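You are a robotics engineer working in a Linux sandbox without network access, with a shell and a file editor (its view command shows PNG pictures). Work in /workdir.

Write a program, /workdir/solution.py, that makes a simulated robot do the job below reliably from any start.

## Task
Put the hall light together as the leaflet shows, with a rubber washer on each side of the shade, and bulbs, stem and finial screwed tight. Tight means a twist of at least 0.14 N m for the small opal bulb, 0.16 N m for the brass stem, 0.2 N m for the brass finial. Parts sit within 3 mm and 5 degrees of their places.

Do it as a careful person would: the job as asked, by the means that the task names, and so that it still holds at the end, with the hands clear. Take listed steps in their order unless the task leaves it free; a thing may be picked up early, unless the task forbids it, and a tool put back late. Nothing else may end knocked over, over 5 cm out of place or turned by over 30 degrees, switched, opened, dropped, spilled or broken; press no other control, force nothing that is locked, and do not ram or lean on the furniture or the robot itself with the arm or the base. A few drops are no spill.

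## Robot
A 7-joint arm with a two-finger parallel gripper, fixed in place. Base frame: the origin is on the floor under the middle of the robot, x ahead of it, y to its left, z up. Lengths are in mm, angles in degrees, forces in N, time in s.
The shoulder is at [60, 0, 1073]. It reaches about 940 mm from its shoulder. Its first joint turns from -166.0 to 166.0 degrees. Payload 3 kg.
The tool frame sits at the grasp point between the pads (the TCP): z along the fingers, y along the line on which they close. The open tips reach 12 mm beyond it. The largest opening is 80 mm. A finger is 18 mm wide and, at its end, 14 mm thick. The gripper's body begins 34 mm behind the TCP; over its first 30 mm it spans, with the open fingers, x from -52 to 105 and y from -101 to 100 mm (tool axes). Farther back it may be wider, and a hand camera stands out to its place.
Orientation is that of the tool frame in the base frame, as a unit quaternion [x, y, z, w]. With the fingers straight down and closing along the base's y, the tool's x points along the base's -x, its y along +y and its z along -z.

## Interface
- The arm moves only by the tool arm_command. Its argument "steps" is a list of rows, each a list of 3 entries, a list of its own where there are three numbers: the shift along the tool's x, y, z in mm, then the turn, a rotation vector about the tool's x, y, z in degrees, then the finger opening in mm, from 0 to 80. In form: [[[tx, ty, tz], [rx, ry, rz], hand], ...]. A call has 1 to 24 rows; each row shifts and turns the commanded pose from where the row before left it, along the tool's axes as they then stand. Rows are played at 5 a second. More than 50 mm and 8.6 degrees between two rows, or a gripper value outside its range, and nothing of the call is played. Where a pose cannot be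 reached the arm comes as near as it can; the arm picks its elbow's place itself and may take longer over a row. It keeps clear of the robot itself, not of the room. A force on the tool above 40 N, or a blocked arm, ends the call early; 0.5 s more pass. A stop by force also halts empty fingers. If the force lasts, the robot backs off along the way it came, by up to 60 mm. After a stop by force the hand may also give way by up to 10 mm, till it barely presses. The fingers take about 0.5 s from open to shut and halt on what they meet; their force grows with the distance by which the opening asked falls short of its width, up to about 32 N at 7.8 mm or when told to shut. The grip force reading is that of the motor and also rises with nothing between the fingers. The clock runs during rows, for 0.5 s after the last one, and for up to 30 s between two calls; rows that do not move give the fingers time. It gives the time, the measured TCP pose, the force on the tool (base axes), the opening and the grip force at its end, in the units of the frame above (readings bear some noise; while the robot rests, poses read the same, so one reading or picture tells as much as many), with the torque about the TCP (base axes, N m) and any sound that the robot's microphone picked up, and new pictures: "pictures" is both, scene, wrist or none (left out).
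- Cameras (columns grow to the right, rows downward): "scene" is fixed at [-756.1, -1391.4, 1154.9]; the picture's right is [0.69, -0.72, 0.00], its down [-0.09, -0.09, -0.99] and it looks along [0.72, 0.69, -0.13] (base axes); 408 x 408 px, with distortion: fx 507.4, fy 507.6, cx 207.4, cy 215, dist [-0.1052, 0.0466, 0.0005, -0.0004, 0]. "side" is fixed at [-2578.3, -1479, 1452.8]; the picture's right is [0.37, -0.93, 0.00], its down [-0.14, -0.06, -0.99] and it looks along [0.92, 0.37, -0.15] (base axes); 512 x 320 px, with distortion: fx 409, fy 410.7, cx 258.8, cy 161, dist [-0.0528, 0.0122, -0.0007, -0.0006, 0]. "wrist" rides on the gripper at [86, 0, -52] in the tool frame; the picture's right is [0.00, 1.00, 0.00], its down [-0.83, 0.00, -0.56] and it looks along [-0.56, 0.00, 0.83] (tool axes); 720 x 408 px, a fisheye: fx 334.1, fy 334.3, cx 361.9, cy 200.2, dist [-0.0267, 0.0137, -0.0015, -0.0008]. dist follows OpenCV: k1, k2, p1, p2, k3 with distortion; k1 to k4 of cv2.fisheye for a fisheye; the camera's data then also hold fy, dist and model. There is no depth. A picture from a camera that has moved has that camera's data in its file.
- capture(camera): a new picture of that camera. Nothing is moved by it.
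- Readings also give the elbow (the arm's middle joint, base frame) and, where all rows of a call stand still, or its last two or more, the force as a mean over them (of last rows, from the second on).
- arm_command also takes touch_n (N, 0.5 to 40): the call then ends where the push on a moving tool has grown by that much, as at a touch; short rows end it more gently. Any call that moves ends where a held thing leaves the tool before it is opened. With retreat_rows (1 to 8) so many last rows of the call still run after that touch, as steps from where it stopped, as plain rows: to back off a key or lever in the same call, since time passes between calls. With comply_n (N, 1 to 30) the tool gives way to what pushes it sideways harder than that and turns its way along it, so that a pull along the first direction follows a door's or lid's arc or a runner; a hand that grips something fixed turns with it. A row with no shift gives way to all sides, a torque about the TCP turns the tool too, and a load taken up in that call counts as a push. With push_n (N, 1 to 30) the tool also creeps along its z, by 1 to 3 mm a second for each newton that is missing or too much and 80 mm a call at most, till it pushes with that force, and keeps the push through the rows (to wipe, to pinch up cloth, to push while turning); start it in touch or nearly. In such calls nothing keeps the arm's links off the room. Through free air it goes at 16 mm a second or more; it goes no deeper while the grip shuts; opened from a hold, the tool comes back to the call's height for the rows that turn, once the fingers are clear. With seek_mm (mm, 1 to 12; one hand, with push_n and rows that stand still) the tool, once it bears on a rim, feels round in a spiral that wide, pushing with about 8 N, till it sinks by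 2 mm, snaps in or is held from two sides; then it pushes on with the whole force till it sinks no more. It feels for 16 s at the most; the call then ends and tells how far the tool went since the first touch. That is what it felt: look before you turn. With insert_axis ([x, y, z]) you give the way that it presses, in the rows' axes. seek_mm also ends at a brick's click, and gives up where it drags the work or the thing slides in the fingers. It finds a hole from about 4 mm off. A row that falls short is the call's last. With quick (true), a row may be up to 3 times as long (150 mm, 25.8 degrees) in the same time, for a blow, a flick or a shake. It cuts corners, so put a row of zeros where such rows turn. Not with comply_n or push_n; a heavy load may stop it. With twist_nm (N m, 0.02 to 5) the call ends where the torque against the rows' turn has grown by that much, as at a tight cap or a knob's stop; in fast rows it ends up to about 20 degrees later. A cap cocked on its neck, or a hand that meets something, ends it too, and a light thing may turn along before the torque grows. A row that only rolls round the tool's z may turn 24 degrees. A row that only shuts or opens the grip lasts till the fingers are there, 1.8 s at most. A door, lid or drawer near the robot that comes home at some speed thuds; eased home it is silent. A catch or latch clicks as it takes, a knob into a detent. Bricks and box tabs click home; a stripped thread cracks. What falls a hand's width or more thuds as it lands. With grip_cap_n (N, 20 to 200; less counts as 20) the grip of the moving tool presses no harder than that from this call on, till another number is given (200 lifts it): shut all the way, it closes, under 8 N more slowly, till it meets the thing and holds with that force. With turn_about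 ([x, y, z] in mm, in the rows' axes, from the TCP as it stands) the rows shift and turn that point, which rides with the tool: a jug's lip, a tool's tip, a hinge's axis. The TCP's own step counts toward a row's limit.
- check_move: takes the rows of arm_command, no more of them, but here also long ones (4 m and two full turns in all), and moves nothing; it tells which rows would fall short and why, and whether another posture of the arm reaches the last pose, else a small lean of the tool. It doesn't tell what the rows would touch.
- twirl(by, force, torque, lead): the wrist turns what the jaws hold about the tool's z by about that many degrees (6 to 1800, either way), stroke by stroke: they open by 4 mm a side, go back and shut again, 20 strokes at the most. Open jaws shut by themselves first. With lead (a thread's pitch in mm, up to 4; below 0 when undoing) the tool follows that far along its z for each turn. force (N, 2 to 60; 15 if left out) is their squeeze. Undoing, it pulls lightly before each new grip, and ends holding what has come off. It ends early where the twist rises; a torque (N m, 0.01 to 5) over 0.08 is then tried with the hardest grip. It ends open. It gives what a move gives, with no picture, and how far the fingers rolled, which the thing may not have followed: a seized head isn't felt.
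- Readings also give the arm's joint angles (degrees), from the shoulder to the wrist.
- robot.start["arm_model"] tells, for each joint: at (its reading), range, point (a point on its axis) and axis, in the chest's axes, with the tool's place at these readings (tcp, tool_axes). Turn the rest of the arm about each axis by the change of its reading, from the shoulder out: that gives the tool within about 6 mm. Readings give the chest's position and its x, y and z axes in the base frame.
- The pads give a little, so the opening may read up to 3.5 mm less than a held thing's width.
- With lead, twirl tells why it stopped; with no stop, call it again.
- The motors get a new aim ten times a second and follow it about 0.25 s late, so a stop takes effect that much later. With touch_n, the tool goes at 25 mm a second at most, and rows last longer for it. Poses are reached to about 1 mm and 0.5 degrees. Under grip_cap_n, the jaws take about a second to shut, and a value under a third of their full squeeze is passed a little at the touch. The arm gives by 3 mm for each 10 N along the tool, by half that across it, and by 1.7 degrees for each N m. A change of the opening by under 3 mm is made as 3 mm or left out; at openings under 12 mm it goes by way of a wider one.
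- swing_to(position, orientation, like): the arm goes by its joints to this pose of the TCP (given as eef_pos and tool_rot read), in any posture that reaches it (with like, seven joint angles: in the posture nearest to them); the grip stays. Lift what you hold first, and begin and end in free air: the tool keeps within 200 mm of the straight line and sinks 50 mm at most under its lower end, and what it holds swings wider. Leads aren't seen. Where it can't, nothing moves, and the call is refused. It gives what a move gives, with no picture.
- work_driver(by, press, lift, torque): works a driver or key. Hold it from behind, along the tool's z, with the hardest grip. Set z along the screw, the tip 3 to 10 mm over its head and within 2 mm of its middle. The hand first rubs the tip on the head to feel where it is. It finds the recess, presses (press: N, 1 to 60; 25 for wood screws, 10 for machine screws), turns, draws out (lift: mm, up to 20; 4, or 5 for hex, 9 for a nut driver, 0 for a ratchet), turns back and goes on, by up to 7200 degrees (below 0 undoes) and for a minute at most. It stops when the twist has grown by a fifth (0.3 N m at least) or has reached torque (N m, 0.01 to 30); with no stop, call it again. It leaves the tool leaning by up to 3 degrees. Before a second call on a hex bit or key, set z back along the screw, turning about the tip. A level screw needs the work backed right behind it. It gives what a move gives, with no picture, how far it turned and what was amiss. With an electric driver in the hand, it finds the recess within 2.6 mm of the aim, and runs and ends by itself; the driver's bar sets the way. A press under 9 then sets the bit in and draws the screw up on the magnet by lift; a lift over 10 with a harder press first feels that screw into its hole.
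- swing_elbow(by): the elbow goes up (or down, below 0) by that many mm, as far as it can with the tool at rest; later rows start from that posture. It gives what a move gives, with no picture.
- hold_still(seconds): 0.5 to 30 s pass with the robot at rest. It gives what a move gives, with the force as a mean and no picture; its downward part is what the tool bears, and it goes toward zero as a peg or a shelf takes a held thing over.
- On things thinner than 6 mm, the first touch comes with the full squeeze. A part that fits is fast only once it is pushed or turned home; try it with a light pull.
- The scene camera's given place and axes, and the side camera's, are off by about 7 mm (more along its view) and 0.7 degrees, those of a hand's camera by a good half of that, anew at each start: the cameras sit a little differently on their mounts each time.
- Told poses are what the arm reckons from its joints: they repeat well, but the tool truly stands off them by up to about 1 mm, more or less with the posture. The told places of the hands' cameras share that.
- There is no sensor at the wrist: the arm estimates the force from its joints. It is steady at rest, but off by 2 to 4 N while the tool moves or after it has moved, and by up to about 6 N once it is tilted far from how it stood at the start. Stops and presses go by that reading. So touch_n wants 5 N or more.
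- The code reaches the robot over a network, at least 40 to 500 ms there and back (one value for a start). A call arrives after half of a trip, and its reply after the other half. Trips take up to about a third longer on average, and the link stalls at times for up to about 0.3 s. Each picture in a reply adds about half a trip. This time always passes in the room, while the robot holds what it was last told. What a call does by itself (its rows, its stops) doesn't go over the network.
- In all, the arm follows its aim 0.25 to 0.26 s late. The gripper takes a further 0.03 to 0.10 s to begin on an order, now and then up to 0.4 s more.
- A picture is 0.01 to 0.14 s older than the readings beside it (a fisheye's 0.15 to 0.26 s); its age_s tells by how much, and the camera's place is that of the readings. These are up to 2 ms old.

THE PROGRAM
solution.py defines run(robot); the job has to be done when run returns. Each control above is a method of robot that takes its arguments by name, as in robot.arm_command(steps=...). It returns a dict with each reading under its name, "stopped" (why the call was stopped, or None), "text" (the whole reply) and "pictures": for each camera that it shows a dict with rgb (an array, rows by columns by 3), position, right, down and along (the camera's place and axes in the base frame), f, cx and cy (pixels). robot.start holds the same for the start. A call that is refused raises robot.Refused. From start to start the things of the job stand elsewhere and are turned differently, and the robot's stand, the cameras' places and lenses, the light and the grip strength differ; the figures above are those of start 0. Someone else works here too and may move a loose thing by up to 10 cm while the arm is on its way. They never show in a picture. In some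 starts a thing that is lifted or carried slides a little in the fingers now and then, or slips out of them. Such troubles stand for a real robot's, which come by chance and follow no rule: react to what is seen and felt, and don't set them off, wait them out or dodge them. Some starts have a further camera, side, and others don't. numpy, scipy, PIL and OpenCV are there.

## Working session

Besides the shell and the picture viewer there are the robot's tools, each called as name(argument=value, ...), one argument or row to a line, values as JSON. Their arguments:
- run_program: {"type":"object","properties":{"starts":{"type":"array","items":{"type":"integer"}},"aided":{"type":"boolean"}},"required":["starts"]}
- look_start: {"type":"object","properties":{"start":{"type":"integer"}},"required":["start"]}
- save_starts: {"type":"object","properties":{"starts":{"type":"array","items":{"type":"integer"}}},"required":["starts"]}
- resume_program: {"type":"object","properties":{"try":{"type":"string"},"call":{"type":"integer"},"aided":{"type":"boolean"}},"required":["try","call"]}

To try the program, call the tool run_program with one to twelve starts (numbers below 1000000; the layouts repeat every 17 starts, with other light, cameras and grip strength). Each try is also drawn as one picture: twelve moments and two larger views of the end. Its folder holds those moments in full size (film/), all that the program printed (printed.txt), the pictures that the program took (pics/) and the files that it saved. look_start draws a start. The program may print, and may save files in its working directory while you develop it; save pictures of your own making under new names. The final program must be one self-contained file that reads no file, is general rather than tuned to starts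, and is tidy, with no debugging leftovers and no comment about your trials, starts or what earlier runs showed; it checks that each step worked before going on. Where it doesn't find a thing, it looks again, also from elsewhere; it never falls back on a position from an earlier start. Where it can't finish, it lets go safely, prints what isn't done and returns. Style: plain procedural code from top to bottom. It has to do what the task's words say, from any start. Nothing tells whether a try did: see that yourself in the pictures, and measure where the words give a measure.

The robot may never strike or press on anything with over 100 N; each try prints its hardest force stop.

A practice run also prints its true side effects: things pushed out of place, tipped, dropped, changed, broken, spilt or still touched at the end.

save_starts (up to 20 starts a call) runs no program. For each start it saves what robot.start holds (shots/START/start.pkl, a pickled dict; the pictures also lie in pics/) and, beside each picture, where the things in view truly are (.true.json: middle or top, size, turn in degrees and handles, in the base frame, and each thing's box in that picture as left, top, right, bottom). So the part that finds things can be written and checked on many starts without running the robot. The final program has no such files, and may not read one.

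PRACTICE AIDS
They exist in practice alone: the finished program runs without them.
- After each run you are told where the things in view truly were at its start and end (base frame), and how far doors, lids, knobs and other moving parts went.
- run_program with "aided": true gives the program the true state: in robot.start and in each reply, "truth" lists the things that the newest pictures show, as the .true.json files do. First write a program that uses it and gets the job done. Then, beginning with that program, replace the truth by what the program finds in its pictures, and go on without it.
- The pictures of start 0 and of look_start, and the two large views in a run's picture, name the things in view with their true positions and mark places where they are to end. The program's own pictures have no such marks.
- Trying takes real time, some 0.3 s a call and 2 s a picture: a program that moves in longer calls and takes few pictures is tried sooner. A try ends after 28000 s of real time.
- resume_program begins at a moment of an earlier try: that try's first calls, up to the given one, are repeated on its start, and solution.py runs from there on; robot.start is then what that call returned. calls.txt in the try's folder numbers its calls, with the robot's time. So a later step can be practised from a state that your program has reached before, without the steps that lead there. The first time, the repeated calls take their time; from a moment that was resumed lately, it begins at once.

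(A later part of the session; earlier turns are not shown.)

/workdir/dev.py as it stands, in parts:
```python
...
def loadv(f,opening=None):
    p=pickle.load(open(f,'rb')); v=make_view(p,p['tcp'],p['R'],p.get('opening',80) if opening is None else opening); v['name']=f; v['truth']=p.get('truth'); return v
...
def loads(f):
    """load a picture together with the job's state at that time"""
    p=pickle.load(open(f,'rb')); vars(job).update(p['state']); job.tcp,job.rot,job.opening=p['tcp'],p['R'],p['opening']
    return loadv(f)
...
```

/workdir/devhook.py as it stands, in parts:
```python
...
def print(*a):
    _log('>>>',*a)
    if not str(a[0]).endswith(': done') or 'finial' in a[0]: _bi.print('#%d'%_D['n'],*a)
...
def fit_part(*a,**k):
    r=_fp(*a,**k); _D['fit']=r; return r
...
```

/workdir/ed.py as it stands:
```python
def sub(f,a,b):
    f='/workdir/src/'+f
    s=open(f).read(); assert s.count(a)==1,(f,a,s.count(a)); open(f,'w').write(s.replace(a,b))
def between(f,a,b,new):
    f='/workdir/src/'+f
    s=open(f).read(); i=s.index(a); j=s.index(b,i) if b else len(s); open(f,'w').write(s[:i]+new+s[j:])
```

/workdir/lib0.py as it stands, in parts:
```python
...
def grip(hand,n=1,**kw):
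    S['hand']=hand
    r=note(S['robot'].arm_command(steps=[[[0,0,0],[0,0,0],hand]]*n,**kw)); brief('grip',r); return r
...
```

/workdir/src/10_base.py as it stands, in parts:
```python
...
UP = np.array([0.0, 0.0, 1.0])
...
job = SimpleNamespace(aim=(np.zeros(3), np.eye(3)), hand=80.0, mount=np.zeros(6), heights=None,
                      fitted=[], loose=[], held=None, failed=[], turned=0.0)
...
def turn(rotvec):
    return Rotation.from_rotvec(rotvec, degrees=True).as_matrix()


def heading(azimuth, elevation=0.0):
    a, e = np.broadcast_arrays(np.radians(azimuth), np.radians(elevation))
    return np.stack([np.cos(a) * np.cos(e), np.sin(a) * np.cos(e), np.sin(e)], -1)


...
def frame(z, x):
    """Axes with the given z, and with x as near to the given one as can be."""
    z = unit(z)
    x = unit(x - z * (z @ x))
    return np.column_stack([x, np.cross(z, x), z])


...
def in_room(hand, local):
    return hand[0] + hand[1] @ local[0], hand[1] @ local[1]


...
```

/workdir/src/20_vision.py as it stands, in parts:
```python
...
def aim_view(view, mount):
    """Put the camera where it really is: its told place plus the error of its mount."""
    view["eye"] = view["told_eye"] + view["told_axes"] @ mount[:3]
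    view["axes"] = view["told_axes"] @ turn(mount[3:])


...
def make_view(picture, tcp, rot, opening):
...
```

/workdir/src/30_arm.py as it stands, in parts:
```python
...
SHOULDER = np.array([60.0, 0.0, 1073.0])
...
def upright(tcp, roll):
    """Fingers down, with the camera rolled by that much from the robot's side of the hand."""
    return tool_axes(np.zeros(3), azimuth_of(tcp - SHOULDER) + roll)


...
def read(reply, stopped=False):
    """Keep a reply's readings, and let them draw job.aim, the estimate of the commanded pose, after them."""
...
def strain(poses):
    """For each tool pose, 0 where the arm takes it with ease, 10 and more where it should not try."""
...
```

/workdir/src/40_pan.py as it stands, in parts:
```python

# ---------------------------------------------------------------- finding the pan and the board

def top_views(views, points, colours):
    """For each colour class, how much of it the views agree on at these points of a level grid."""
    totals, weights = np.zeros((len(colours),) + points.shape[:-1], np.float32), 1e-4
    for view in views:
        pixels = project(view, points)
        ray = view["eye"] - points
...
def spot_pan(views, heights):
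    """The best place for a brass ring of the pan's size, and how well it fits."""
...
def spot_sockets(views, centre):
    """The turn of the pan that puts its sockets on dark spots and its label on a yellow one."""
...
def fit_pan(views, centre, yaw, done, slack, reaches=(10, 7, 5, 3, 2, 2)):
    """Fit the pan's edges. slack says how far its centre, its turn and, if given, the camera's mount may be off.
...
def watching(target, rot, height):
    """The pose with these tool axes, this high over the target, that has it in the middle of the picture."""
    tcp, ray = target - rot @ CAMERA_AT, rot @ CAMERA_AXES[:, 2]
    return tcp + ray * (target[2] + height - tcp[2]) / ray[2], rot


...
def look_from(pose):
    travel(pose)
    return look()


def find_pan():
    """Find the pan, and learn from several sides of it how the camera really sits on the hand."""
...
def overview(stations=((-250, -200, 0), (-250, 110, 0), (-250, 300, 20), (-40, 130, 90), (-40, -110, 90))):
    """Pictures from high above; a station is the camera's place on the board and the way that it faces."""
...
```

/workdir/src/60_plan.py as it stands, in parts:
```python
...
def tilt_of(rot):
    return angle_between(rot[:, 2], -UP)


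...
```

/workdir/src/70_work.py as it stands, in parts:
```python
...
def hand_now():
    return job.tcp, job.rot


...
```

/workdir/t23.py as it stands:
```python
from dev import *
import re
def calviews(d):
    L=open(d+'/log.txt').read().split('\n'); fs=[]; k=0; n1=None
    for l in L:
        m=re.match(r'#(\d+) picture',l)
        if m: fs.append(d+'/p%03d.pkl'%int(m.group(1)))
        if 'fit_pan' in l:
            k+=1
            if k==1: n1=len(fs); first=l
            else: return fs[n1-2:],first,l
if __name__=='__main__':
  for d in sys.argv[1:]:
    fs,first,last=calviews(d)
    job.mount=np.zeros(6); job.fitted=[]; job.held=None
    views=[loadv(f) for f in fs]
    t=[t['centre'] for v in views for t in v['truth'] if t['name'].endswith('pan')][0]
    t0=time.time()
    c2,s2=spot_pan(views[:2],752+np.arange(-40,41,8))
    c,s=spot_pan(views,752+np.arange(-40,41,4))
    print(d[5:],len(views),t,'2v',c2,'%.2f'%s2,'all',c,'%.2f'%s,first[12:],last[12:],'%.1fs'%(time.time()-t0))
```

```bash
cd /workdir && cat > t25.py <<'EOF'
from t23 import *
rng=np.random.default_rng(0)
W=(28,20,14,10,7,5,3,2,2)
for d in sys.argv[1:]:
    fs,first,last=calviews(d)
    job.mount=np.zeros(6); job.fitted=[]; job.held=None
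    views=[loadv(f) for f in fs]
    c,s=spot_pan(views[:2],733+np.arange(-40,41,8))
    c,y,m,q=fit_pan(views,c,spot_sockets(views[:2],c),0,(30,30,20,20,4,4,8,.5,.5,.5),W)
    for v in views: aim_view(v,m); v['true']=(v['eye'],v['axes'])
    out=[]
    for k in range(4):
        e=rng.normal(size=6)*[5,5,11,.6,.6,.6]
        for v in views:
            v['told_axes']=v['true'][1]@turn(e[3:]).T; v['told_eye']=v['true'][0]-v['told_axes']@e[:3]; aim_view(v,np.zeros(6))
        c1,s=spot_pan(views[:2],c[2]+rng.uniform(-20,20)+np.arange(-40,41,8))
        y1=spot_sockets(views[:2],c1)
        qa=fit_pan(views,c1,y1,0,(30,30,20,20,4,4,8,.5,.5,.5),W)
        c2,y2,_,q=fit_pan(views[:2],c1,y1,0,(30,30,.05,20),(10,7,5))
        qb=fit_pan(views,c2,y2,0,(30,30,20,20,4,4,8,.5,.5,.5),W)
        f=lambda r:'%.2f/%.1f/%.0f'%(r[3],np.linalg.norm(r[0]-c),(r[1]-y+180)%360-180)
        out.append(f(qa)+' '+f(qb)+(' e=%s'%e if min(qa[3],qb[3])<.9 else ''))
    print(d[5:],' | '.join(out),flush=True)
EOF
(python3 t25.py runs/026_* > /tmp/a.txt &  python3 t25.py runs/024_* > /tmp/b.txt; wait; cat /tmp/a.txt /tmp/b.txt)
```

```text
026_start102 0.98/0.0/0 0.98/0.0/0 | 0.98/0.0/-0 0.98/0.0/-0 | 0.98/0.0/0 0.98/0.0/0 | 0.98/0.0/-0 0.98/0.0/-0
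026_start103 0.98/0.0/0 0.98/0.0/0 | 0.98/0.0/-0 0.98/0.0/-0 | 0.98/0.0/1 0.98/0.0/1 | 0.98/0.0/-0 0.98/0.0/-0
026_start104 0.99/0.1/-0 0.99/0.1/-0 | 0.99/0.0/0 0.99/0.0/0 | 0.99/0.0/-0 0.99/0.0/-0 | 0.99/0.0/-0 0.99/0.0/-0
026_start105 0.98/0.0/0 0.98/0.0/0 | 0.98/0.0/0 0.98/0.0/0 | 0.98/0.0/-0 0.98/0.0/-0 | 0.98/0.0/-0 0.98/0.0/-0
026_start106 0.98/0.0/0 0.98/0.0/0 | 0.98/0.0/0 0.98/0.0/0 | 0.98/0.0/0 0.98/0.0/0 | 0.98/0.0/-1 0.98/0.1/-1
026_start107 0.98/0.0/-0 0.98/0.0/-0 | 0.98/0.1/-0 0.98/0.1/-0 | 0.98/0.1/-1 0.98/0.1/-1 | 0.98/0.0/-0 0.98/0.0/-0
026_start108 0.97/0.0/0 0.97/0.0/0 | 0.96/0.2/-0 0.96/0.2/-0 | 0.97/0.1/1 0.97/0.1/1 | 0.97/0.0/-0 0.97/0.0/-0
026_start109 0.97/0.0/-0 0.97/0.0/-0 | 0.97/0.0/-0 0.97/0.0/-0 | 0.97/0.0/0 0.97/0.0/0 | 0.97/0.1/-0 0.97/0.1/-0
026_start110 0.97/0.0/-0 0.97/0.0/-0 | 0.20/13.6/-2 0.97/0.0/-1 e=[-7.37  6.02 17.5  -0.75 -0.71 -1.06] | 0.97/0.1/-0 0.97/0.1/-0 | 0.97/0.1/0 0.97/0.1/0
026_start111 0.98/0.1/0 0.98/0.1/0 | 0.98/0.1/0 0.98/0.1/0 | 0.98/0.0/0 0.98/0.0/0 | 0.98/0.1/-0 0.98/0.1/-0
026_start112 0.98/0.0/0 0.98/0.0/0 | 0.98/0.1/0 0.98/0.1/0 | 0.98/0.0/0 0.98/0.0/0 | 0.98/0.1/0 0.98/0.1/0
026_start113 0.98/0.0/-0 0.98/0.0/-0 | 0.98/0.1/0 0.98/0.1/0 | 0.98/0.0/-0 0.98/0.0/-0 | 0.98/0.1/0 0.98/0.1/0
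024_start1 0.98/0.0/0 0.98/0.0/0 | 0.98/0.0/-0 0.98/0.0/-0 | 0.98/0.0/0 0.98/0.0/0 | 0.98/0.0/-0 0.98/0.0/-0
024_start10 0.98/0.0/0 0.98/0.0/0 | 0.98/0.0/-0 0.98/0.0/-0 | 0.98/0.0/0 0.98/0.0/0 | 0.98/0.0/-0 0.98/0.0/-0
024_start11 0.98/0.0/-0 0.98/0.0/-0 | 0.98/0.0/0 0.98/0.0/0 | 0.98/0.0/-0 0.98/0.0/-0 | 0.98/0.0/-0 0.98/0.0/-0
024_start12 0.97/0.1/1 0.97/0.1/1 | 0.97/0.0/-0 0.97/0.0/-0 | 0.97/0.1/-1 0.97/0.1/-1 | 0.97/0.2/-0 0.97/0.2/-0
024_start14 0.97/0.0/0 0.98/0.0/0 | 0.97/0.0/-0 0.97/0.0/-0 | 0.97/0.0/-0 0.97/0.0/-0 | 0.97/0.1/-1 0.97/0.1/-1
024_start15 0.98/0.0/-0 0.98/0.0/-0 | 0.98/0.0/-0 0.98/0.0/-0 | 0.98/0.1/-0 0.98/0.1/-0 | 0.98/0.0/-0 0.98/0.0/-0
024_start16 0.97/0.0/0 0.97/0.0/0 | 0.97/0.1/0 0.97/0.1/0 | 0.97/0.0/1 0.97/0.0/0 | 0.97/0.0/0 0.97/0.0/0
024_start21 0.96/0.0/-0 0.96/0.0/-0 | 0.96/0.0/-0 0.96/0.0/-0 | 0.97/0.1/0 0.97/0.1/0 | 0.96/0.2/-0 0.96/0.2/-0
024_start3 0.97/0.0/-0 0.97/0.0/-0 | 0.97/0.0/-0 0.97/0.0/-0 | 0.97/0.0/-0 0.97/0.0/-0 | 0.97/0.1/0 0.97/0.1/0
024_start6 0.97/0.1/0 0.97/0.1/0 | 0.97/0.0/0 0.97/0.0/0 | 0.97/0.0/0 0.97/0.0/0 | 0.97/0.0/-0 0.97/0.0/-0
024_start8 0.98/0.1/0 0.98/0.1/0 | 0.98/0.1/1 0.98/0.1/1 | 0.98/0.0/1 0.98/0.0/1 | 0.98/0.1/0 0.98/0.2/0
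024_start9 0.97/0.0/-0 0.97/0.0/-0 | 0.97/0.0/0 0.97/0.0/0 | 0.97/0.0/-0 0.97/0.0/-0 | 0.98/0.0/0 0.98/0.0/0
```

```bash
cd /workdir && python3 - <<'EOF'
from ed import *
between('40_pan.py','def find_pan():','def overview(','''def glimpse_pan(enough):
    """Roughly where the pan is; the arm looks around until the pictures show it well enough."""
    views = [make_view(job.robot.start["pictures"]["wrist"], *job.home, job.opening)] if enough < 1 else []
    heights = SHOULDER[2] - np.arange(220, 441, 20)
    centre, score = spot_pan(views, heights)
    for azimuth in (20, -25, -65, 60):
        if score < enough:
            tcp = SHOULDER + 400 * heading(azimuth)
            views.append(look_from((tcp, upright(tcp, 0))))
            centre, score = spot_pan(views, heights)
    if score < 0.3:
        raise RuntimeError("the pan is nowhere to be seen")
    return centre


''')
EOF
sed -n '/def glimpse_pan/,/def overview/p' src/40_pan.py | head -5
```

```text
def glimpse_pan(enough):
    """Roughly where the pan is; the arm looks around until the pictures show it well enough."""
    views = [make_view(job.robot.start["pictures"]["wrist"], *job.home, job.opening)] if enough < 1 else []
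    heights = SHOULDER[2] - np.arange(220, 441, 20)
    centre, score = spot_pan(views, heights)
```

```bash
cd /workdir && python3 - <<'EOF'
from ed import *
between('40_pan.py','def glimpse_pan(','def overview(','''def glimpse_pan(views):
    """Roughly where the pan is; the arm looks around until the pictures show it well."""
    heights = SHOULDER[2] - np.arange(220, 441, 20)
    centre, score = spot_pan(views, heights)
    for azimuth in (20, -25, -65, 60):
        if score < 0.55:
            tcp = SHOULDER + 400 * heading(azimuth)
            views = views + [look_from((tcp, upright(tcp, 0)))]
            centre, score = spot_pan(views, heights)
    if score < 0.3:
        raise RuntimeError("the pan is nowhere to be seen")
    return centre


def find_pan():
    """Find the pan, and learn from several sides of it how the camera really sits on the hand."""
    first = make_view(job.robot.start["pictures"]["wrist"], job.tcp, job.rot, job.opening)
    for views, rolls in (([first], (0, 70)), ([], (30, 100)), ([], (-30, 40))):
        centre = glimpse_pan(views)
        views = [look_from(watching(centre, upright(centre, roll), 250)) for roll in rolls]
        centre, score = spot_pan(views, centre[2] + np.arange(-40, 41, 8))
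        if score < 0.3:
            continue
        centre, yaw, _, _ = fit_pan(views, centre, spot_sockets(views, centre), 0, (30, 30, 0.05, 20), (10, 7, 5))
        poses = [watching(centre, upright(centre, roll) @ turn([0, pitch, 0]), height)
                 for roll, pitch, height in PAN_STATIONS]
        views += [look_from(pose) for pose, cost in zip(poses, strain(poses)) if cost < 3]
        slack, reaches = (30, 30, 20, 20, 4, 4, 8, 0.5, 0.5, 0.5), (28, 20, 14, 10, 7, 5, 3, 2, 2)
        centre, yaw, mount, quality = fit_pan(views, centre, yaw, 0, slack, reaches)
        if quality > 0.7:
            job.pan, job.pan_yaw, job.mount = centre, yaw, mount
            job.board, job.board_axes = centre, turn(yaw * UP)
            return
    raise RuntimeError("the pan's sockets can't be made out")


''')
sub('40_pan.py','''finding the pan and the board

''','''finding the pan and the board

# Where the pan is looked at from, as (the hand's roll, its pitch, its height).
PAN_STATIONS = ((90, 35, 160), (170, 0, 150), (170, 30, 170), (110, 0, 125), (30, 0, 125), (-55, 0, 125), (-40, 30, 160))


''')
EOF
cat t18.py; python3 t18.py 026_start107:2 | cut -c1-200
```

```text
import sys,re
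for a in sys.argv[1:]:
    d,k=a.split(':'); s=open('runs/'+d+'/log.txt').read().split('=== step ')[int(k)+1]
    print('==',a); last=None; call=0; tries=[]
    for l in s.split('\n'):
        l=re.sub(r' +',' ',l.strip()).replace('[ ','[')
        m=re.match(r'#(\d+)',l)
        if m: call=m[1]
        if l.startswith('plan_grasp'): print(l[l.index('tilt'):])
        if l.startswith(('pick','follow_held')):
            loc=l[l.index('mid'):l.index('ax')+l[l.index('ax'):].index(']')+1]
            if loc!=last or not tries:
                if tries: print('   ',' '.join(tries)); tries=[]
                print(' #'+call,l[:4],loc,l[l.find(' t',l.index('ax')):]); last=loc
        if l.startswith('lower') and 'foot' in l:
            f=[float(x) for x in re.findall(r'-?[\d.]+',l)]
            if 'True' in l or f[2]<prev-5: tries.append('%s(%.1f,%.1f,%.0f)'%(l[6],*f))
            prev=f[2] if 'False' in l else -99
        elif l.startswith('lower'): prev=-99
        if l.startswith('>>>'): print('   ',' '.join(tries),l); tries=[]
== 026_start107:2
tilt 30 grip (102, 41) fits True
 #97 pick mid [0.4 0. 3.2] ax [-42.5 -0. -38.4]  t78 ERR [-0.3 -0.8 -0.7] t-0
 #100 foll mid [0.4 0. 3.2] ax [-42.5 -0. -38.4]  t0 ERR [-0.2 1.2 -0.4] t-1
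 #102 foll mid [0.4 0. 3.2] ax [-42.5 -0. -38.4]  t0 ERR [0.1 1.1 0.4] t-1
    T(0.5,0.1,23) T(-0.1,0.0,23) T(0.6,-0.9,23) T(-0.6,1.7,22) T(-0.8,-1.8,22) T(2.9,-0.1,22) T(-1.8,-0.7,22) T(0.2,1.3,22) T(1.6,-3.2,22) T(-1.6,3.1,22) T(-0.2,-2.4,22) T(3.1,-1.4,22) T(-2.7,1.4,22) 
```

```bash
cd /workdir && cat lg.sh; grep -n "=== step" runs/026_start107/log.txt; sh lg.sh 026_start107 92 185 190 | cut -c1-190
```

```text
# usage: lg.sh rundir from to : condensed log
awk -v a=$2 -v b=$3 '/^#[0-9]+ /{n=substr($1,2)+0} n>=a && n<=b' runs/$1/log.txt | sed -e "s/: the force on the tool changed by as much as was asked.*/ TOUCH/" -e 's/arm_c //' | cut -c1-${4:-200}
35:=== step left bulb at call 26 real 53
92:=== step right bulb at call 63 real 263
132:=== step stem at call 88 real 429
330:=== step lower washer at call 193 real 808
362:=== step shade at call 212 real 874
394:=== step upper washer at call 231 real 946
426:=== step trim disc at call 250 real 1014
458:=== step finial at call 269 real 1075
#92 picture 
    find_parts stem [353.5 322.1 760.3] t78 ERR [ 0.5  0.1 -0.7] t-0
    plan_grasp [375.9 299.4 769.4] tilt 30 grip (102, 41) fits True
#93 372s 24 h 41.0 [374.6, 298.7, 826.4] tilt 20 F [-1.1, -2.2, -0.5] op 41.0 J [28, 12, 13, 146, 37, 29, -36] 
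#94 376s 15 h 41.0 [375.3, 299.2, 814.0] tilt 30 F [0.0, -1.7, -0.5] op 41.0 J [30, 16, 6, 142, 49, 38, 39] 
#95 picture 
#96 381s 16 8 h 41.0 [375.5, 298.3, 769.2] tilt 30 F [-0.2, -1.7, 0.5] op 41.0 J [30, 24, 8, 140, 53, 34, 34] 
    lower False 
#97 382s 2 h 0.0 [375.4, 298.3, 769.4] tilt 30 F [-0.3, -1.9, 0.6] op 28.6 J [30, 24, 8, 140, 53, 34, 34] 
    pick local mid [0.4 0.  3.2] ax [-42.5  -0.  -38.4] stem [352.7 321.2 760.3] t78 ERR [-0.3 -0.8 -0.7] t-0
#98 388s 24 h 0.0 [527.1, 268.9, 947.0] tilt 46 F [-0.4, -1.9, -2.5] op 28.6 J [9, 16, 9, 121, 47, 66, -117] 
#99 391s 5 h 0.0 [541.9, 266.3, 955.0] tilt 48 F [-0.4, -3.9, -2.4] op 28.6 J [9, 17, 7, 118, 48, 69, -132] 
#100 picture stem [541, 267, 922] y-44 t1
    sight_held slide -0.4 ax [-42.2  -0.3 -38.7] q 0.94
    follow_held local mid [0.4 0.  3.2] ax [-42.5  -0.  -38.4] stem [540.8 268.2 921.6] t0 ERR [-0.2  1.2 -0.4] t-1
#101 394s 6 h 0.0 [542.1, 266.4, 895.8] tilt 48 F [-0.2, -1.4, -1.4] op 28.6 J [9, 23, 8, 118, 50, 64, -136] 
#102 picture stem [541, 267, 862] y-44 t1
    sight_held slide -0.6 ax [-42.4  -0.4 -38.5] q 0.93
    follow_held local mid [0.4 0.  3.2] ax [-42.5  -0.  -38.4] stem [541.1 268.1 862.4] t0 ERR [0.1 1.1 0.4] t-1
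    fit_pan [541.5 268.2 751.4] yaw 360.0 q 0.80
#103 396s 6 6 h 0.0 [542.2, 266.5, 881.1] tilt 48 F [0.0, -1.6, -1.3] op 28.6 J [9, 25, 8, 118, 50, 62, -138] 
    lower False foot [-0.2 -0.1 25.3]
#104 398s 7 6 h 0.0 [542.9, 266.9, 878.4] tilt 48 F [0.0, -1.1, 0.0] op 28.6 J [9, 26, 8, 118, 50, 62, -138] ['stopped in row 5 TOUCH
    lower True foot [ 0.5  0.1 22.6]
#105 400s 4 h 0.0 [542.7, 266.9, 883.8] tilt 48 F [-0.3, -1.8, -1.3] op 28.6 J [9, 25, 8, 118, 50, 63, -137] 
#106 picture stem [542, 268, 850] y-44 t1
    sight_held slide -0.6 ax [-42.5  -0.3 -38.5] q 0.95
    follow_held local mid [0.4 0.  3.2] ax [-42.5  -0.  -38.4] stem [541.7 268.6 850.4] t0 ERR [-0.3  0.6  0.4] t-1
#107 402s 2 6 h 0.0 [542.4, 266.8, 880.8] tilt 48 F [-0.6, -1.3, -1.1] op 28.6 J [9, 25, 8, 118, 50, 62, -138] 
    lower False foot [ 0.   0.2 25. ]
#108 403s 7 6 h 0.0 [542.3, 266.8, 878.5] tilt 48 F [-0.7, -1.2, 0.2] op 28.6 J [9, 26, 8, 118, 50, 62, -138] ['stopped in row 5 TOUCH
    lower True foot [-0.1  0.  22.7]
#109 405s 4 h 0.0 [542.4, 266.2, 883.7] tilt 48 F [-1.2, -1.6, -1.2] op 28.6 J [9, 25, 8, 118, 50, 62, -137] 
#110 picture stem [541, 267, 850] y-44 t1
    sight_held slide -0.3 ax [-42.5  -0.4 -38.5] q 0.85
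    follow_held local mid [0.4 0.  3.2] ax [-42.5  -0.  -38.4] stem [541.4 267.9 850.3] t0 ERR [0.4 0.9 0.3] t-1
#111 407s 2 6 h 0.0 [543.0, 264.9, 881.5] tilt 48 F [-1.2, -1.6, -1.2] op 28.6 J [9, 25, 8, 118, 50, 62, -138] 
    lower False foot [ 0.6 -1.7 25.7]
#112 408s 7 6 h 0.0 [543.0, 265.7, 878.5] tilt 48 F [-1.2, -2.1, 0.1] op 28.6 J [9, 26, 8, 118, 50, 62, -138] ['stopped in row 5 TOUCH
    lower True foot [ 0.6 -0.9 22.7]
#113 410s 4 h 0.0 [542.8, 266.0, 884.3] tilt 48 F [-0.4, -2.2, -1.2] op 28.6 J [9, 25, 8, 118, 50, 63, -137] 
#114 picture stem [542, 267, 851] y-44 t1
    sight_held slide -0.6 ax [-42.4  -0.4 -38.5] q 0.94
    follow_held local mid [0.4 0.  3.2] ax [-42.5  -0.  -38.4] stem [541.8 267.7 850.9] t0 ERR [-0.2  0.7 -0.1] t-1
#115 412s 3 6 h 0.0 [541.9, 267.7, 880.7] tilt 48 F [-0.2, -2.8, -1.0] op 28.6 J [9, 25, 8, 118, 50, 62, -137] 
    lower False foot [-0.5  1.1 24.9]
#116 414s 7 6 h 0.0 [541.8, 268.3, 878.1] tilt 48 F [0.0, -2.4, -0.9] op 28.6 J [9, 26, 8, 118, 50, 62, -138] ['stopped in row 5 TOUCH
    lower True foot [-0.6  1.7 22.3]
#117 416s 4 h 0.0 [541.8, 268.5, 884.3] tilt 48 F [-0.7, -2.4, -2.0] op 28.6 J [9, 25, 8, 118, 50, 62, -137] 
#118 picture stem [541, 269, 851] y-44 t1
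    sight_held slide -0.5 ax [-42.5  -0.7 -38.5] q 0.95
    follow_held local mid [0.4 0.  3.2] ax [-42.5  -0.  -38.4] stem [540.8 270.2 850.9] t0 ERR [-0.2  1.2 -0.1] t-1
#119 418s 4 6 h 0.0 [540.9, 265.3, 880.5] tilt 48 F [-1.9, -1.8, -2.1] op 28.6 J [9, 25, 8, 118, 50, 62, -138] 
    lower False foot [-1.5 -1.3 24.7]
#120 419s 7 6 h 0.0 [541.6, 265.0, 878.3] tilt 48 F [-1.6, -1.9, -0.1] op 28.6 J [9, 25, 8, 118, 50, 62, -138] ['stopped in row 4 TOUCH
    lower True foot [-0.8 -1.8 22.5]
#121 421s 4 h 0.0 [541.8, 264.9, 884.3] tilt 48 F [-0.4, -1.4, -1.7] op 28.6 J [8, 25, 8, 118, 50, 62, -137] 
#122 picture stem [541, 266, 851] y-44 t1
    sight_held slide -0.6 ax [-42.5  -0.5 -38.5] q 0.88
    follow_held local mid [0.4 0.  3.2] ax [-42.5  -0.  -38.4] stem [540.8 266.6 850.9] t0 ERR [-0.2  0.6 -0.1] t-1
#123 423s 3 6 h 0.0 [543.6, 266.8, 881.0] tilt 48 F [-1.0, -1.2, -0.9] op 28.6 J [8, 25, 8, 118, 50, 62, -137] 
    lower False foot [ 1.2  0.2 25.2]
#124 425s 7 6 h 0.0 [545.3, 266.5, 878.2] tilt 48 F [-0.4, -1.5, 0.0] op 28.6 J [8, 26, 9, 117, 50, 62, -137] ['stopped in row 4 TOUCH
    lower True foot [ 2.9 -0.1 22.4]
#125 426s 4 h 0.0 [544.9, 266.6, 884.1] tilt 48 F [-0.8, -2.2, -2.8] op 28.6 J [8, 25, 9, 118, 50, 62, -137] 
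#126 picture stem [544, 267, 851] y-44 t1
    sight_held slide -0.3 ax [-42.2  -0.7 -38.7] q 0.89
    follow_held local mid [0.4 0.  3.2] ax [-42.5  -0.  -38.4] stem [543.9 268.3 850.7] t0 ERR [-0.1  1.3 -0.3] t-1
#127 429s 4 6 h 0.0 [540.5, 266.9, 880.8] tilt 48 F [0.0, -2.2, -1.1] op 28.6 J [8, 25, 9, 118, 50, 62, -138] 
    lower False foot [-1.9  0.3 25. ]
#128 430s 7 6 h 0.0 [540.7, 266.1, 878.0] tilt 48 F [-0.3, -3.0, 0.7] op 28.6 J [8, 25, 9, 118, 50, 62, -138] ['stopped in row 4 TOUCH
    lower True foot [-1.8 -0.7 22.2]
#129 432s 4 h 0.0 [540.5, 266.4, 884.0] tilt 48 F [0.4, -2.8, -1.0] op 28.6 J [8, 25, 9, 118, 50, 62, -137] 
#130 picture stem [539, 267, 850] y-44 t1
    sight_held slide -0.4 ax [-42.5  -0.6 -38.5] q 0.93
    follow_held local mid [0.4 0.  3.2] ax [-42.5  -0.  -38.4] stem [539.5 268.1 850.6] t0 ERR [0.5 1.1 0.6] t-1
#131 434s 4 6 h 0.0 [543.7, 268.4, 880.7] tilt 48 F [0.9, -2.7, -1.7] op 28.6 J [8, 26, 9, 118, 50, 62, -137] 
    lower False foot [ 1.3  1.8 24.9]
#132 436s 7 6 h 0.0 [542.6, 268.1, 878.1] tilt 48 F [1.1, -3.1, -1.0] op 28.6 J [8, 26, 9, 118, 50, 62, -137] ['stopped in row 4 TOUCH
    lower True foot [ 0.2  1.3 22.3]
#133 437s 4 h 0.0 [542.5, 268.1, 884.3] tilt 48 F [0.9, -2.7, -1.8] op 28.6 J [8, 25, 9, 118, 50, 62, -137] 
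#134 picture stem [541, 268, 851] y-44 t2
    sight_held slide -0.3 ax [-42.3  -0.6 -38.6] q 0.94
    follow_held local mid [0.4 0.  3.2] ax [-42.5  -0.  -38.4] stem [541.5 269.8 850.9] t0 ERR [ 0.5  1.8 -0.1] t-2
#135 440s 4 6 h 0.0 [544.6, 263.6, 880.7] tilt 48 F [0.1, -2.3, -1.2] op 28.6 J [8, 25, 9, 118, 49, 62, -137] 
    lower False foot [ 2.2 -3.  24.9]
#136 441s 7 6 h 0.0 [544.0, 263.4, 878.0] tilt 48 F [-0.5, -2.3, 0.4] op 28.6 J [8, 26, 9, 118, 49, 62, -138] ['stopped in row 4 TOUCH
    lower True foot [ 1.6 -3.2 22.2]
#137 443s 4 h 0.0 [543.5, 263.6, 883.9] tilt 48 F [1.1, -1.8, -1.5] op 28.6 J [8, 25, 9, 118, 49, 62, -137] 
#138 picture stem [543, 264, 851] y-45 t2
    sight_held slide -0.1 ax [-42.5  -0.5 -38.4] q 0.82
    follow_held local mid [0.4 0.  3.2] ax [-42.5  -0.  -38.4] stem [542.5 265.3 850.5] t0 ERR [-0.5  1.3 -0.5] t-2
#139 445s 5 6 h 0.0 [541.6, 269.6, 881.4] tilt 48 F [0.3, -2.7, -0.6] op 28.6 J [8, 25, 9, 118, 50, 62, -137] 
    lower False foot [-0.8  3.  25.6]
#140 447s 7 6 h 0.0 [540.8, 269.7, 878.0] tilt 48 F [-0.8, -3.0, 1.2] op 28.6 J [8, 26, 10, 118, 50, 61, -137] ['stopped in row 5 TOUCH
    lower True foot [-1.6  3.1 22.2]
#141 449s 4 h 0.0 [540.4, 270.0, 883.6] tilt 48 F [0.2, -2.6, -1.1] op 28.6 J [8, 25, 10, 118, 50, 62, -137] 
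#142 picture stem [539, 270, 850] y-45 t2
    sight_held slide -0.3 ax [-42.5  -0.8 -38.4] q 0.92
    follow_held local mid [0.4 0.  3.2] ax [-42.5  -0.  -38.4] stem [539.4 271.7 850.2] t0 ERR [0.4 1.7 0.2] t-2
#143 451s 4 6 h 0.0 [541.9, 262.7, 881.2] tilt 48 F [0.9, -1.6, 0.0] op 28.6 J [8, 25, 9, 118, 49, 62, -138] 
    lower False foot [-0.5 -3.9 25.4]
#144 453s 7 6 h 0.0 [542.2, 264.4, 878.1] tilt 48 F [1.7, -1.4, 1.7] op 28.6 J [8, 26, 9, 118, 49, 62, -138] ['stopped in row 4 TOUCH
    lower True foot [-0.2 -2.4 22.3]
#145 454s 4 h 0.0 [542.1, 264.6, 883.9] tilt 48 F [2.0, -1.5, -0.3] op 28.6 J [8, 25, 9, 118, 49, 62, -137] 
#146 picture stem [541, 265, 851] y-45 t2
    sight_held slide -0.3 ax [-42.5  -0.6 -38.4] q 0.89
    follow_held local mid [0.4 0.  3.2] ax [-42.5  -0.  -38.4] stem [541.1 266.3 850.5] t0 ERR [ 0.1  1.3 -0.5] t-2
#147 456s 3 6 h 0.0 [545.4, 265.1, 880.8] tilt 48 F [0.5, -2.0, -0.9] op 28.6 J [8, 26, 9, 118, 49, 62, -137] 
    lower False foot [ 3.  -1.5 25. ]
#148 458s 7 6 h 0.0 [545.5, 265.2, 878.0] tilt 48 F [0.3, -2.0, 0.9] op 28.6 J [7, 26, 10, 117, 49, 62, -137] ['stopped in row 5 TOUCH
    lower True foot [ 3.1 -1.4 22.2]
#149 460s 4 h 0.0 [545.4, 265.2, 883.8] tilt 48 F [0.2, -1.7, -1.6] op 28.6 J [7, 25, 10, 118, 49, 62, -137] 
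#150 picture stem [544, 266, 851] y-45 t2
    sight_held slide -0.1 ax [-42.4  -0.8 -38.5] q 0.88
    follow_held local mid [0.4 0.  3.2] ax [-42.5  -0.  -38.4] stem [544.4 266.9 850.4] t0 ERR [ 0.4  0.9 -0.6] t-2
#151 462s 4 6 h 0.0 [539.8, 268.0, 881.2] tilt 48 F [0.4, -1.5, -0.9] op 28.6 J [8, 25, 10, 118, 50, 62, -137] 
    lower False foot [-2.6  1.4 25.4]
#152 464s 7 6 h 0.0 [539.7, 268.2, 877.8] tilt 48 F [-0.1, -1.9, 0.6] op 28.6 J [8, 25, 10, 118, 50, 61, -137] ['stopped in row 4 TOUCH
    lower True foot [-2.7  1.4 22. ]
#153 465s 4 h 0.0 [539.9, 267.8, 884.5] tilt 48 F [-0.6, -1.8, -2.3] op 28.6 J [7, 25, 10, 119, 50, 62, -137] 
#154 picture stem [539, 268, 851] y-45 t2
    sight_held slide -0.4 ax [-42.5  -0.6 -38.4] q 0.92
    follow_held local mid [0.4 0.  3.2] ax [-42.5  -0.  -38.4] stem [538.9 269.5 851.1] t0 ERR [-0.1  1.5  0.1] t-2
#155 468s 4 6 h 0.0 [541.8, 269.8, 880.1] tilt 48 F [-0.4, -1.3, -1.7] op 28.6 J [8, 25, 10, 118, 50, 62, -137] 
    lower False foot [-0.6  3.2 24.3]
#156 469s 7 6 h 0.0 [543.0, 270.3, 877.9] tilt 48 F [0.6, -1.6, 0.1] op 28.6 J [8, 26, 10, 118, 49, 61, -137] ['stopped in row 4 TOUCH
    lower True foot [ 0.6  3.7 22.1]
#157 471s 4 h 0.0 [542.8, 269.2, 883.7] tilt 48 F [0.9, -2.1, -2.3] op 28.6 J [7, 25, 10, 118, 49, 62, -137] 
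#158 picture stem [542, 269, 851] y-45 t2
    sight_held slide -0.1 ax [-42.5  -0.8 -38.4] q 0.93
    follow_held local mid [0.4 0.  3.2] ax [-42.5  -0.  -38.4] stem [541.8 270.9 850.3] t0 ERR [-0.2  1.9 -0.7] t-2
#159 473s 3 6 h 0.0 [540.4, 265.2, 880.8] tilt 48 F [1.7, -2.2, -2.1] op 28.6 J [7, 25, 10, 118, 49, 62, -137] 
    lower False foot [-2.  -1.4 25. ]
#160 475s 7 6 h 0.0 [539.6, 265.0, 877.9] tilt 48 F [0.9, -2.6, -0.2] op 28.6 J [7, 25, 10, 119, 49, 61, -138] ['stopped in row 4 TOUCH
    lower True foot [-2.9 -1.8 22.1]
#161 476s 4 h 0.0 [539.1, 265.5, 883.7] tilt 48 F [0.4, -1.9, -1.6] op 28.6 J [7, 24, 10, 119, 49, 62, -137] 
#162 picture stem [538, 266, 851] y-45 t2
    sight_held slide 0.2 ax [-42.5  -0.3 -38.4] q 0.82
    follow_held local mid [0.4 0.  3.2] ax [-42.5  -0.  -38.4] stem [538.1 267.2 850.3] t0 ERR [ 0.1  1.2 -0.7] t-2
#163 478s 4 6 h 0.0 [544.3, 268.3, 881.2] tilt 48 F [-1.2, -0.9, -1.1] op 28.6 J [7, 26, 10, 118, 49, 62, -137] 
    lower False foot [ 1.9  1.7 25.4]
#164 480s 7 6 h 0.0 [545.7, 267.9, 877.7] tilt 48 F [-1.2, -1.4, -0.2] op 28.6 J [7, 26, 10, 117, 49, 62, -137] ['stopped in row 5 TOUCH
    lower True foot [ 3.3  1.1 21.9]
#165 482s 4 h 0.0 [545.6, 268.0, 883.5] tilt 48 F [-1.0, -2.4, -2.9] op 28.6 J [7, 25, 10, 117, 49, 62, -137] 
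#166 picture stem [544, 268, 851] y-45 t2
    sight_held slide 0.3 ax [-42.3  -0.6 -38.6] q 0.90
    follow_held local mid [0.4 0.  3.2] ax [-42.5  -0.  -38.4] stem [544.6 269.7 850.1] t0 ERR [ 0.6  1.7 -0.9] t-2
#167 484s 4 6 h 0.0 [543.0, 262.2, 881.2] tilt 48 F [0.2, -2.0, -2.6] op 28.6 J [6, 25, 10, 118, 49, 62, -137] 
    lower False foot [ 0.6 -4.4 25.4]
#168 486s 7 6 h 0.0 [542.9, 262.3, 878.0] tilt 48 F [-0.5, -2.4, -1.5] op 28.6 J [6, 26, 10, 118, 49, 62, -138] ['stopped in row 5 TOUCH
    lower True foot [ 0.5 -4.3 22.2]
#169 488s 4 h 0.0 [542.8, 262.4, 883.6] tilt 48 F [-0.6, -2.3, -2.7] op 28.6 J [6, 25, 10, 118, 49, 62, -137] 
#170 picture stem [542, 262, 850] y-45 t2
    sight_held slide -0.1 ax [-42.5  -0.4 -38.4] q 0.85
    follow_held local mid [0.4 0.  3.2] ax [-42.5  -0.  -38.4] stem [541.8 264.1 850.2] t0 ERR [-0.2  2.1  0.2] t-2
#171 489s 3 6 h 0.0 [546.1, 263.3, 880.9] tilt 48 F [-0.1, -2.4, -2.5] op 28.6 J [6, 26, 10, 117, 49, 62, -137] 
    lower False foot [ 3.7 -3.3 25.1]
#172 491s 7 6 h 0.0 [546.2, 263.9, 877.7] tilt 48 F [0.1, -2.8, -0.6] op 28.6 J [6, 26, 10, 117, 49, 62, -137] ['stopped in row 4 TOUCH
    lower True foot [ 3.8 -2.7 21.9]
#173 493s 4 h 0.0 [546.2, 264.2, 884.0] tilt 48 F [0.9, -1.8, -3.1] op 28.6 J [6, 25, 10, 118, 49, 62, -137] 
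#174 picture stem [545, 264, 851] y-45 t2
    sight_held slide 0.2 ax [-42.6  -0.8 -38.3] q 0.93
    follow_held local mid [0.4 0.  3.2] ax [-42.5  -0.  -38.4] stem [545.2 265.9 850.6] t0 ERR [ 0.2  1.9 -0.4] t-2
#175 495s 6 6 h 0.0 [538.7, 269.2, 880.9] tilt 48 F [0.0, -1.6, -2.4] op 28.6 J [7, 25, 11, 119, 49, 61, -137] 
    lower False foot [-3.7  2.6 25.1]
#176 497s 7 6 h 0.0 [538.4, 269.4, 877.7] tilt 48 F [-0.8, -1.4, -0.5] op 28.6 J [7, 25, 11, 119, 49, 61, -137] ['stopped in row 4 TOUCH
    lower True foot [-4.   2.8 21.9]
#177 499s 4 h 0.0 [538.5, 269.4, 884.1] tilt 48 F [-0.7, -1.9, -1.5] op 28.6 J [7, 25, 11, 119, 49, 61, -137] 
#178 picture stem [538, 269, 851] y-45 t2
    sight_held slide 0.1 ax [-42.5  -0.3 -38.4] q 0.84
    follow_held local mid [0.4 0.  3.2] ax [-42.5  -0.  -38.4] stem [537.5 271.1 850.7] t0 ERR [-0.5  2.1 -0.3] t-2
#179 501s 4 6 h 0.0 [542.1, 271.2, 881.1] tilt 48 F [-0.8, -2.3, -1.8] op 28.6 J [7, 25, 11, 118, 49, 61, -137] 
    lower False foot [-0.3  4.6 25.3]
#180 503s 7 6 h 0.0 [541.2, 270.4, 869.5] tilt 48 F [-1.6, -2.8, -0.1] op 29.0 J [7, 27, 11, 118, 49, 60, -138] ['stopped in row 7 TOUCH
    lower True foot [-1.1  3.9 13.7]
#181 504s 2 h 41.0 [541.2, 270.4, 869.5] tilt 48 F [-1.5, -2.7, -0.5] op 41.0 J [7, 27, 11, 118, 49, 60, -138] 
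#182 506s 3 h 41.0 [540.7, 270.6, 915.2] tilt 48 F [0.3, -2.5, -1.6] op 41.0 J [6, 21, 11, 118, 48, 64, -134] 
#183 509s 11 h 47.0 [541.3, 268.7, 926.4] tilt 0 F [0.2, 0.3, 1.8] op 46.9 J [23, 12, 6, 126, -2, 42, -89] 
#184 picture bulb [541, 226, 804] y-26 t0; bulb [541, 316, 804] y-81 t0; stem [541, 271, 837] y-45 t0; pan [541, 271, 769] y-90 t0
    seen_at 14.5 q 0.78 ev 0.73 stem [541.1 271.7 836.9] t1 ERR [ 0.1  0.7 -0.1] t1
#185 514s 18 8 h 47.0 [542.3, 267.7, 877.0] tilt 0 F [-0.7, -0.1, 0.0] op 46.9 J [23, 18, 6, 127, -3, 35, -88] 
    lower False 
```

```bash
cd /workdir && cat > t26.py <<'EOF'
from dev import *
import re
# for every stem insertion: lateral foot offset seen in the picture before the first try vs the offset that worked
for d in sys.argv[1:]:
    S=open(d+'/log.txt').read().split('=== step ')
    if len(S)<4: continue
    s=S[3]; pics=[];tries=[]; ok=None
    for l in s.split('\n'):
        m=re.match(r'#(\d+) picture',l)
        if m: last=int(m[1])
        if 'pick local' in l: pics=[];tries=[]
        if 'follow_held' in l: pics.append(last)
        if 'lower' in l and 'foot' in l and 'True' in l:
            f=[float(x) for x in re.findall(r'-?[\d.]+',l)]; tries.append(f)
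    out=[]
    for n in pics[1:4]:
        v=loads(d+'/p%03d.pkl'%n)
        foot,axis=in_room(hand_now(),job.held.local)
        pads=frame(UP,np.cross(job.rot[:,1],UP))
        slack=frame(axis,job.rot[:,1])*[2,0.3,3]
        (f,a),q=fit_part('stem',(foot,axis),[v],slack,2,(5,3,2,2),0.4,job.held.grip['height'])
        out.append('%s q%.2f'%(((f-foot)@pads)[:2],q))
    print(d[5:],len(tries),'tilt %.0f'%tilt_of(job.rot),'worked',(np.array(tries[-1])@pads)[:2],'seen',*out)
EOF
python3 t26.py runs/024_* runs/026_*
```

```text
024_start1 9 tilt 40 worked [-1.75 -0.71] seen [ 3.91 -0.49] q0.85 [5.55 0.04] q0.77 [4.06 0.59] q0.77
024_start10 4 tilt 51 worked [3.12 0.39] seen [2.97 0.  ] q0.92 [ 1.08 -0.03] q0.91 [-1.05 -0.06] q0.92
024_start11 4 tilt 61 worked [ 2.48 -0.5 ] seen [0.34 1.02] q0.88 [0.39 1.15] q0.86 [0.62 1.5 ] q0.87
024_start12 1 tilt 48 worked [ 1.09 -0.51] seen [1.91 0.33] q0.93
024_start14 1 tilt 39 worked [1.01 0.19] seen [0.72 0.31] q0.98
024_start15 1 tilt 43 worked [ 0.19 -0.07] seen [2.12 0.26] q0.85
024_start16 1 tilt 48 worked [0.41 0.92] seen [ 0.1  -0.29] q0.95
024_start21 10 tilt 59 worked [ 2.31 -0.51] seen [0.94 0.23] q0.88 [-0.28  0.42] q0.81 [-0.05 -0.04] q0.92
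024_start3 1 tilt 39 worked [ 0.15 -0.33] seen [ 1.61 -0.12] q0.93
024_start6 1 tilt 49 worked [1.21 1.11] seen [ 1.54 -0.22] q0.87
024_start8 1 tilt 69 worked [-0.59  0.1 ] seen [0. 0.] q0.00
024_start9 1 tilt 44 worked [0.5  0.52] seen [ 1.31 -0.51] q0.89
026_start102 1 tilt 64 worked [ 0.05 -0.3 ] seen [1.5  0.24] q0.90
026_start103 1 tilt 54 worked [-0.5   0.08] seen [ 1.37 -0.53] q0.87
026_start104 1 tilt 59 worked [ 0.83 -0.94] seen [2.67 0.41] q0.86
026_start105 1 tilt 78 worked [ 0.69 -0.49] seen [-1.83  0.75] q0.55
026_start106 1 tilt 59 worked [-0.3   0.29] seen [ 4.02 -1.16] q0.97
026_start107 20 tilt 48 worked [ 3.93 -0.98] seen [1.78 0.63] q0.93 [1.31 0.6 ] q0.95 [1.57 0.82] q0.87
026_start108 1 tilt 64 worked [-0.56  0.44] seen [3.98 0.31] q0.85
026_start109 1 tilt 64 worked [-0.02  0.63] seen [-0.42 -1.03] q0.92
026_start110 1 tilt 69 worked [ 0.57 -0.81] seen [0. 0.] q0.00
026_start111 1 tilt 69 worked [0.26 0.15] seen [-0.5  -0.54] q0.87
026_start113 10 tilt 61 worked [ 1.92 -0.88] seen [2.42 1.52] q0.89 [2.62 2.06] q0.91 [2.43 2.12] q0.88
```

```bash
cd /workdir && awk 'length>120 {print FILENAME": "FNR": "length}' src/*.py; cat src/[1-8]*.py > /tmp/f.py; python3 -m pyflakes /tmp/f.py 2>&1 | head; python3 - <<'EOF'
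import re,ast
s=open('/tmp/f.py').read()
t=ast.parse(s)
names=[n.name for n in t.body if isinstance(n,ast.FunctionDef)]
for n in t.body:
    if isinstance(n,ast.Assign):
        for x in ast.walk(n.targets[0]):
            if isinstance(x,ast.Name): names.append(x.id)
print([n for n in names if len(re.findall(r'\b'+n+r'\b',s))<2])
for k in ('wood','bench','white','black','brass','dark'): print(k,len(re.findall('"'+k+'"',s)))
EOF
cat b.sh t17.py
```

```text
src/10_base.py: 58: 121
src/20_vision.py: 163: 121
src/40_pan.py: 6: 121
src/40_pan.py: 53: 130
src/60_plan.py: 124: 121
python3.13: No module named pyflakes
['run']
wood 1
bench 1
white 4
black 2
brass 9
dark 3
cd /workdir; cat src/[1-8]*.py devhook.py > solution.py; python3 -m py_compile solution.py
import sys,re,glob
for d in sys.argv[1:]:
    L=open(d+'/log.txt').read().split('=== step ')[1:]
    out=[]
    for s in L:
        name=s.split(' at call')[0]
        g=re.findall(r'plan_grasp .* tilt (\d+) grip \((\S+), \d+\) fits (\w)',s)
        tries=len(re.findall(r'follow_held',s))
        tl=re.findall(r'tilt (\d+) .*TOUCH',s)
        out.append('%s:%d/%d%s'%(name.split()[-1][:3],len(g),tries,'@'+tl[-1] if tl and tl[-1]!='0' else ''))
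    print(d.split('/')[-1].ljust(12),' '.join(o.ljust(12) for o in out))
```

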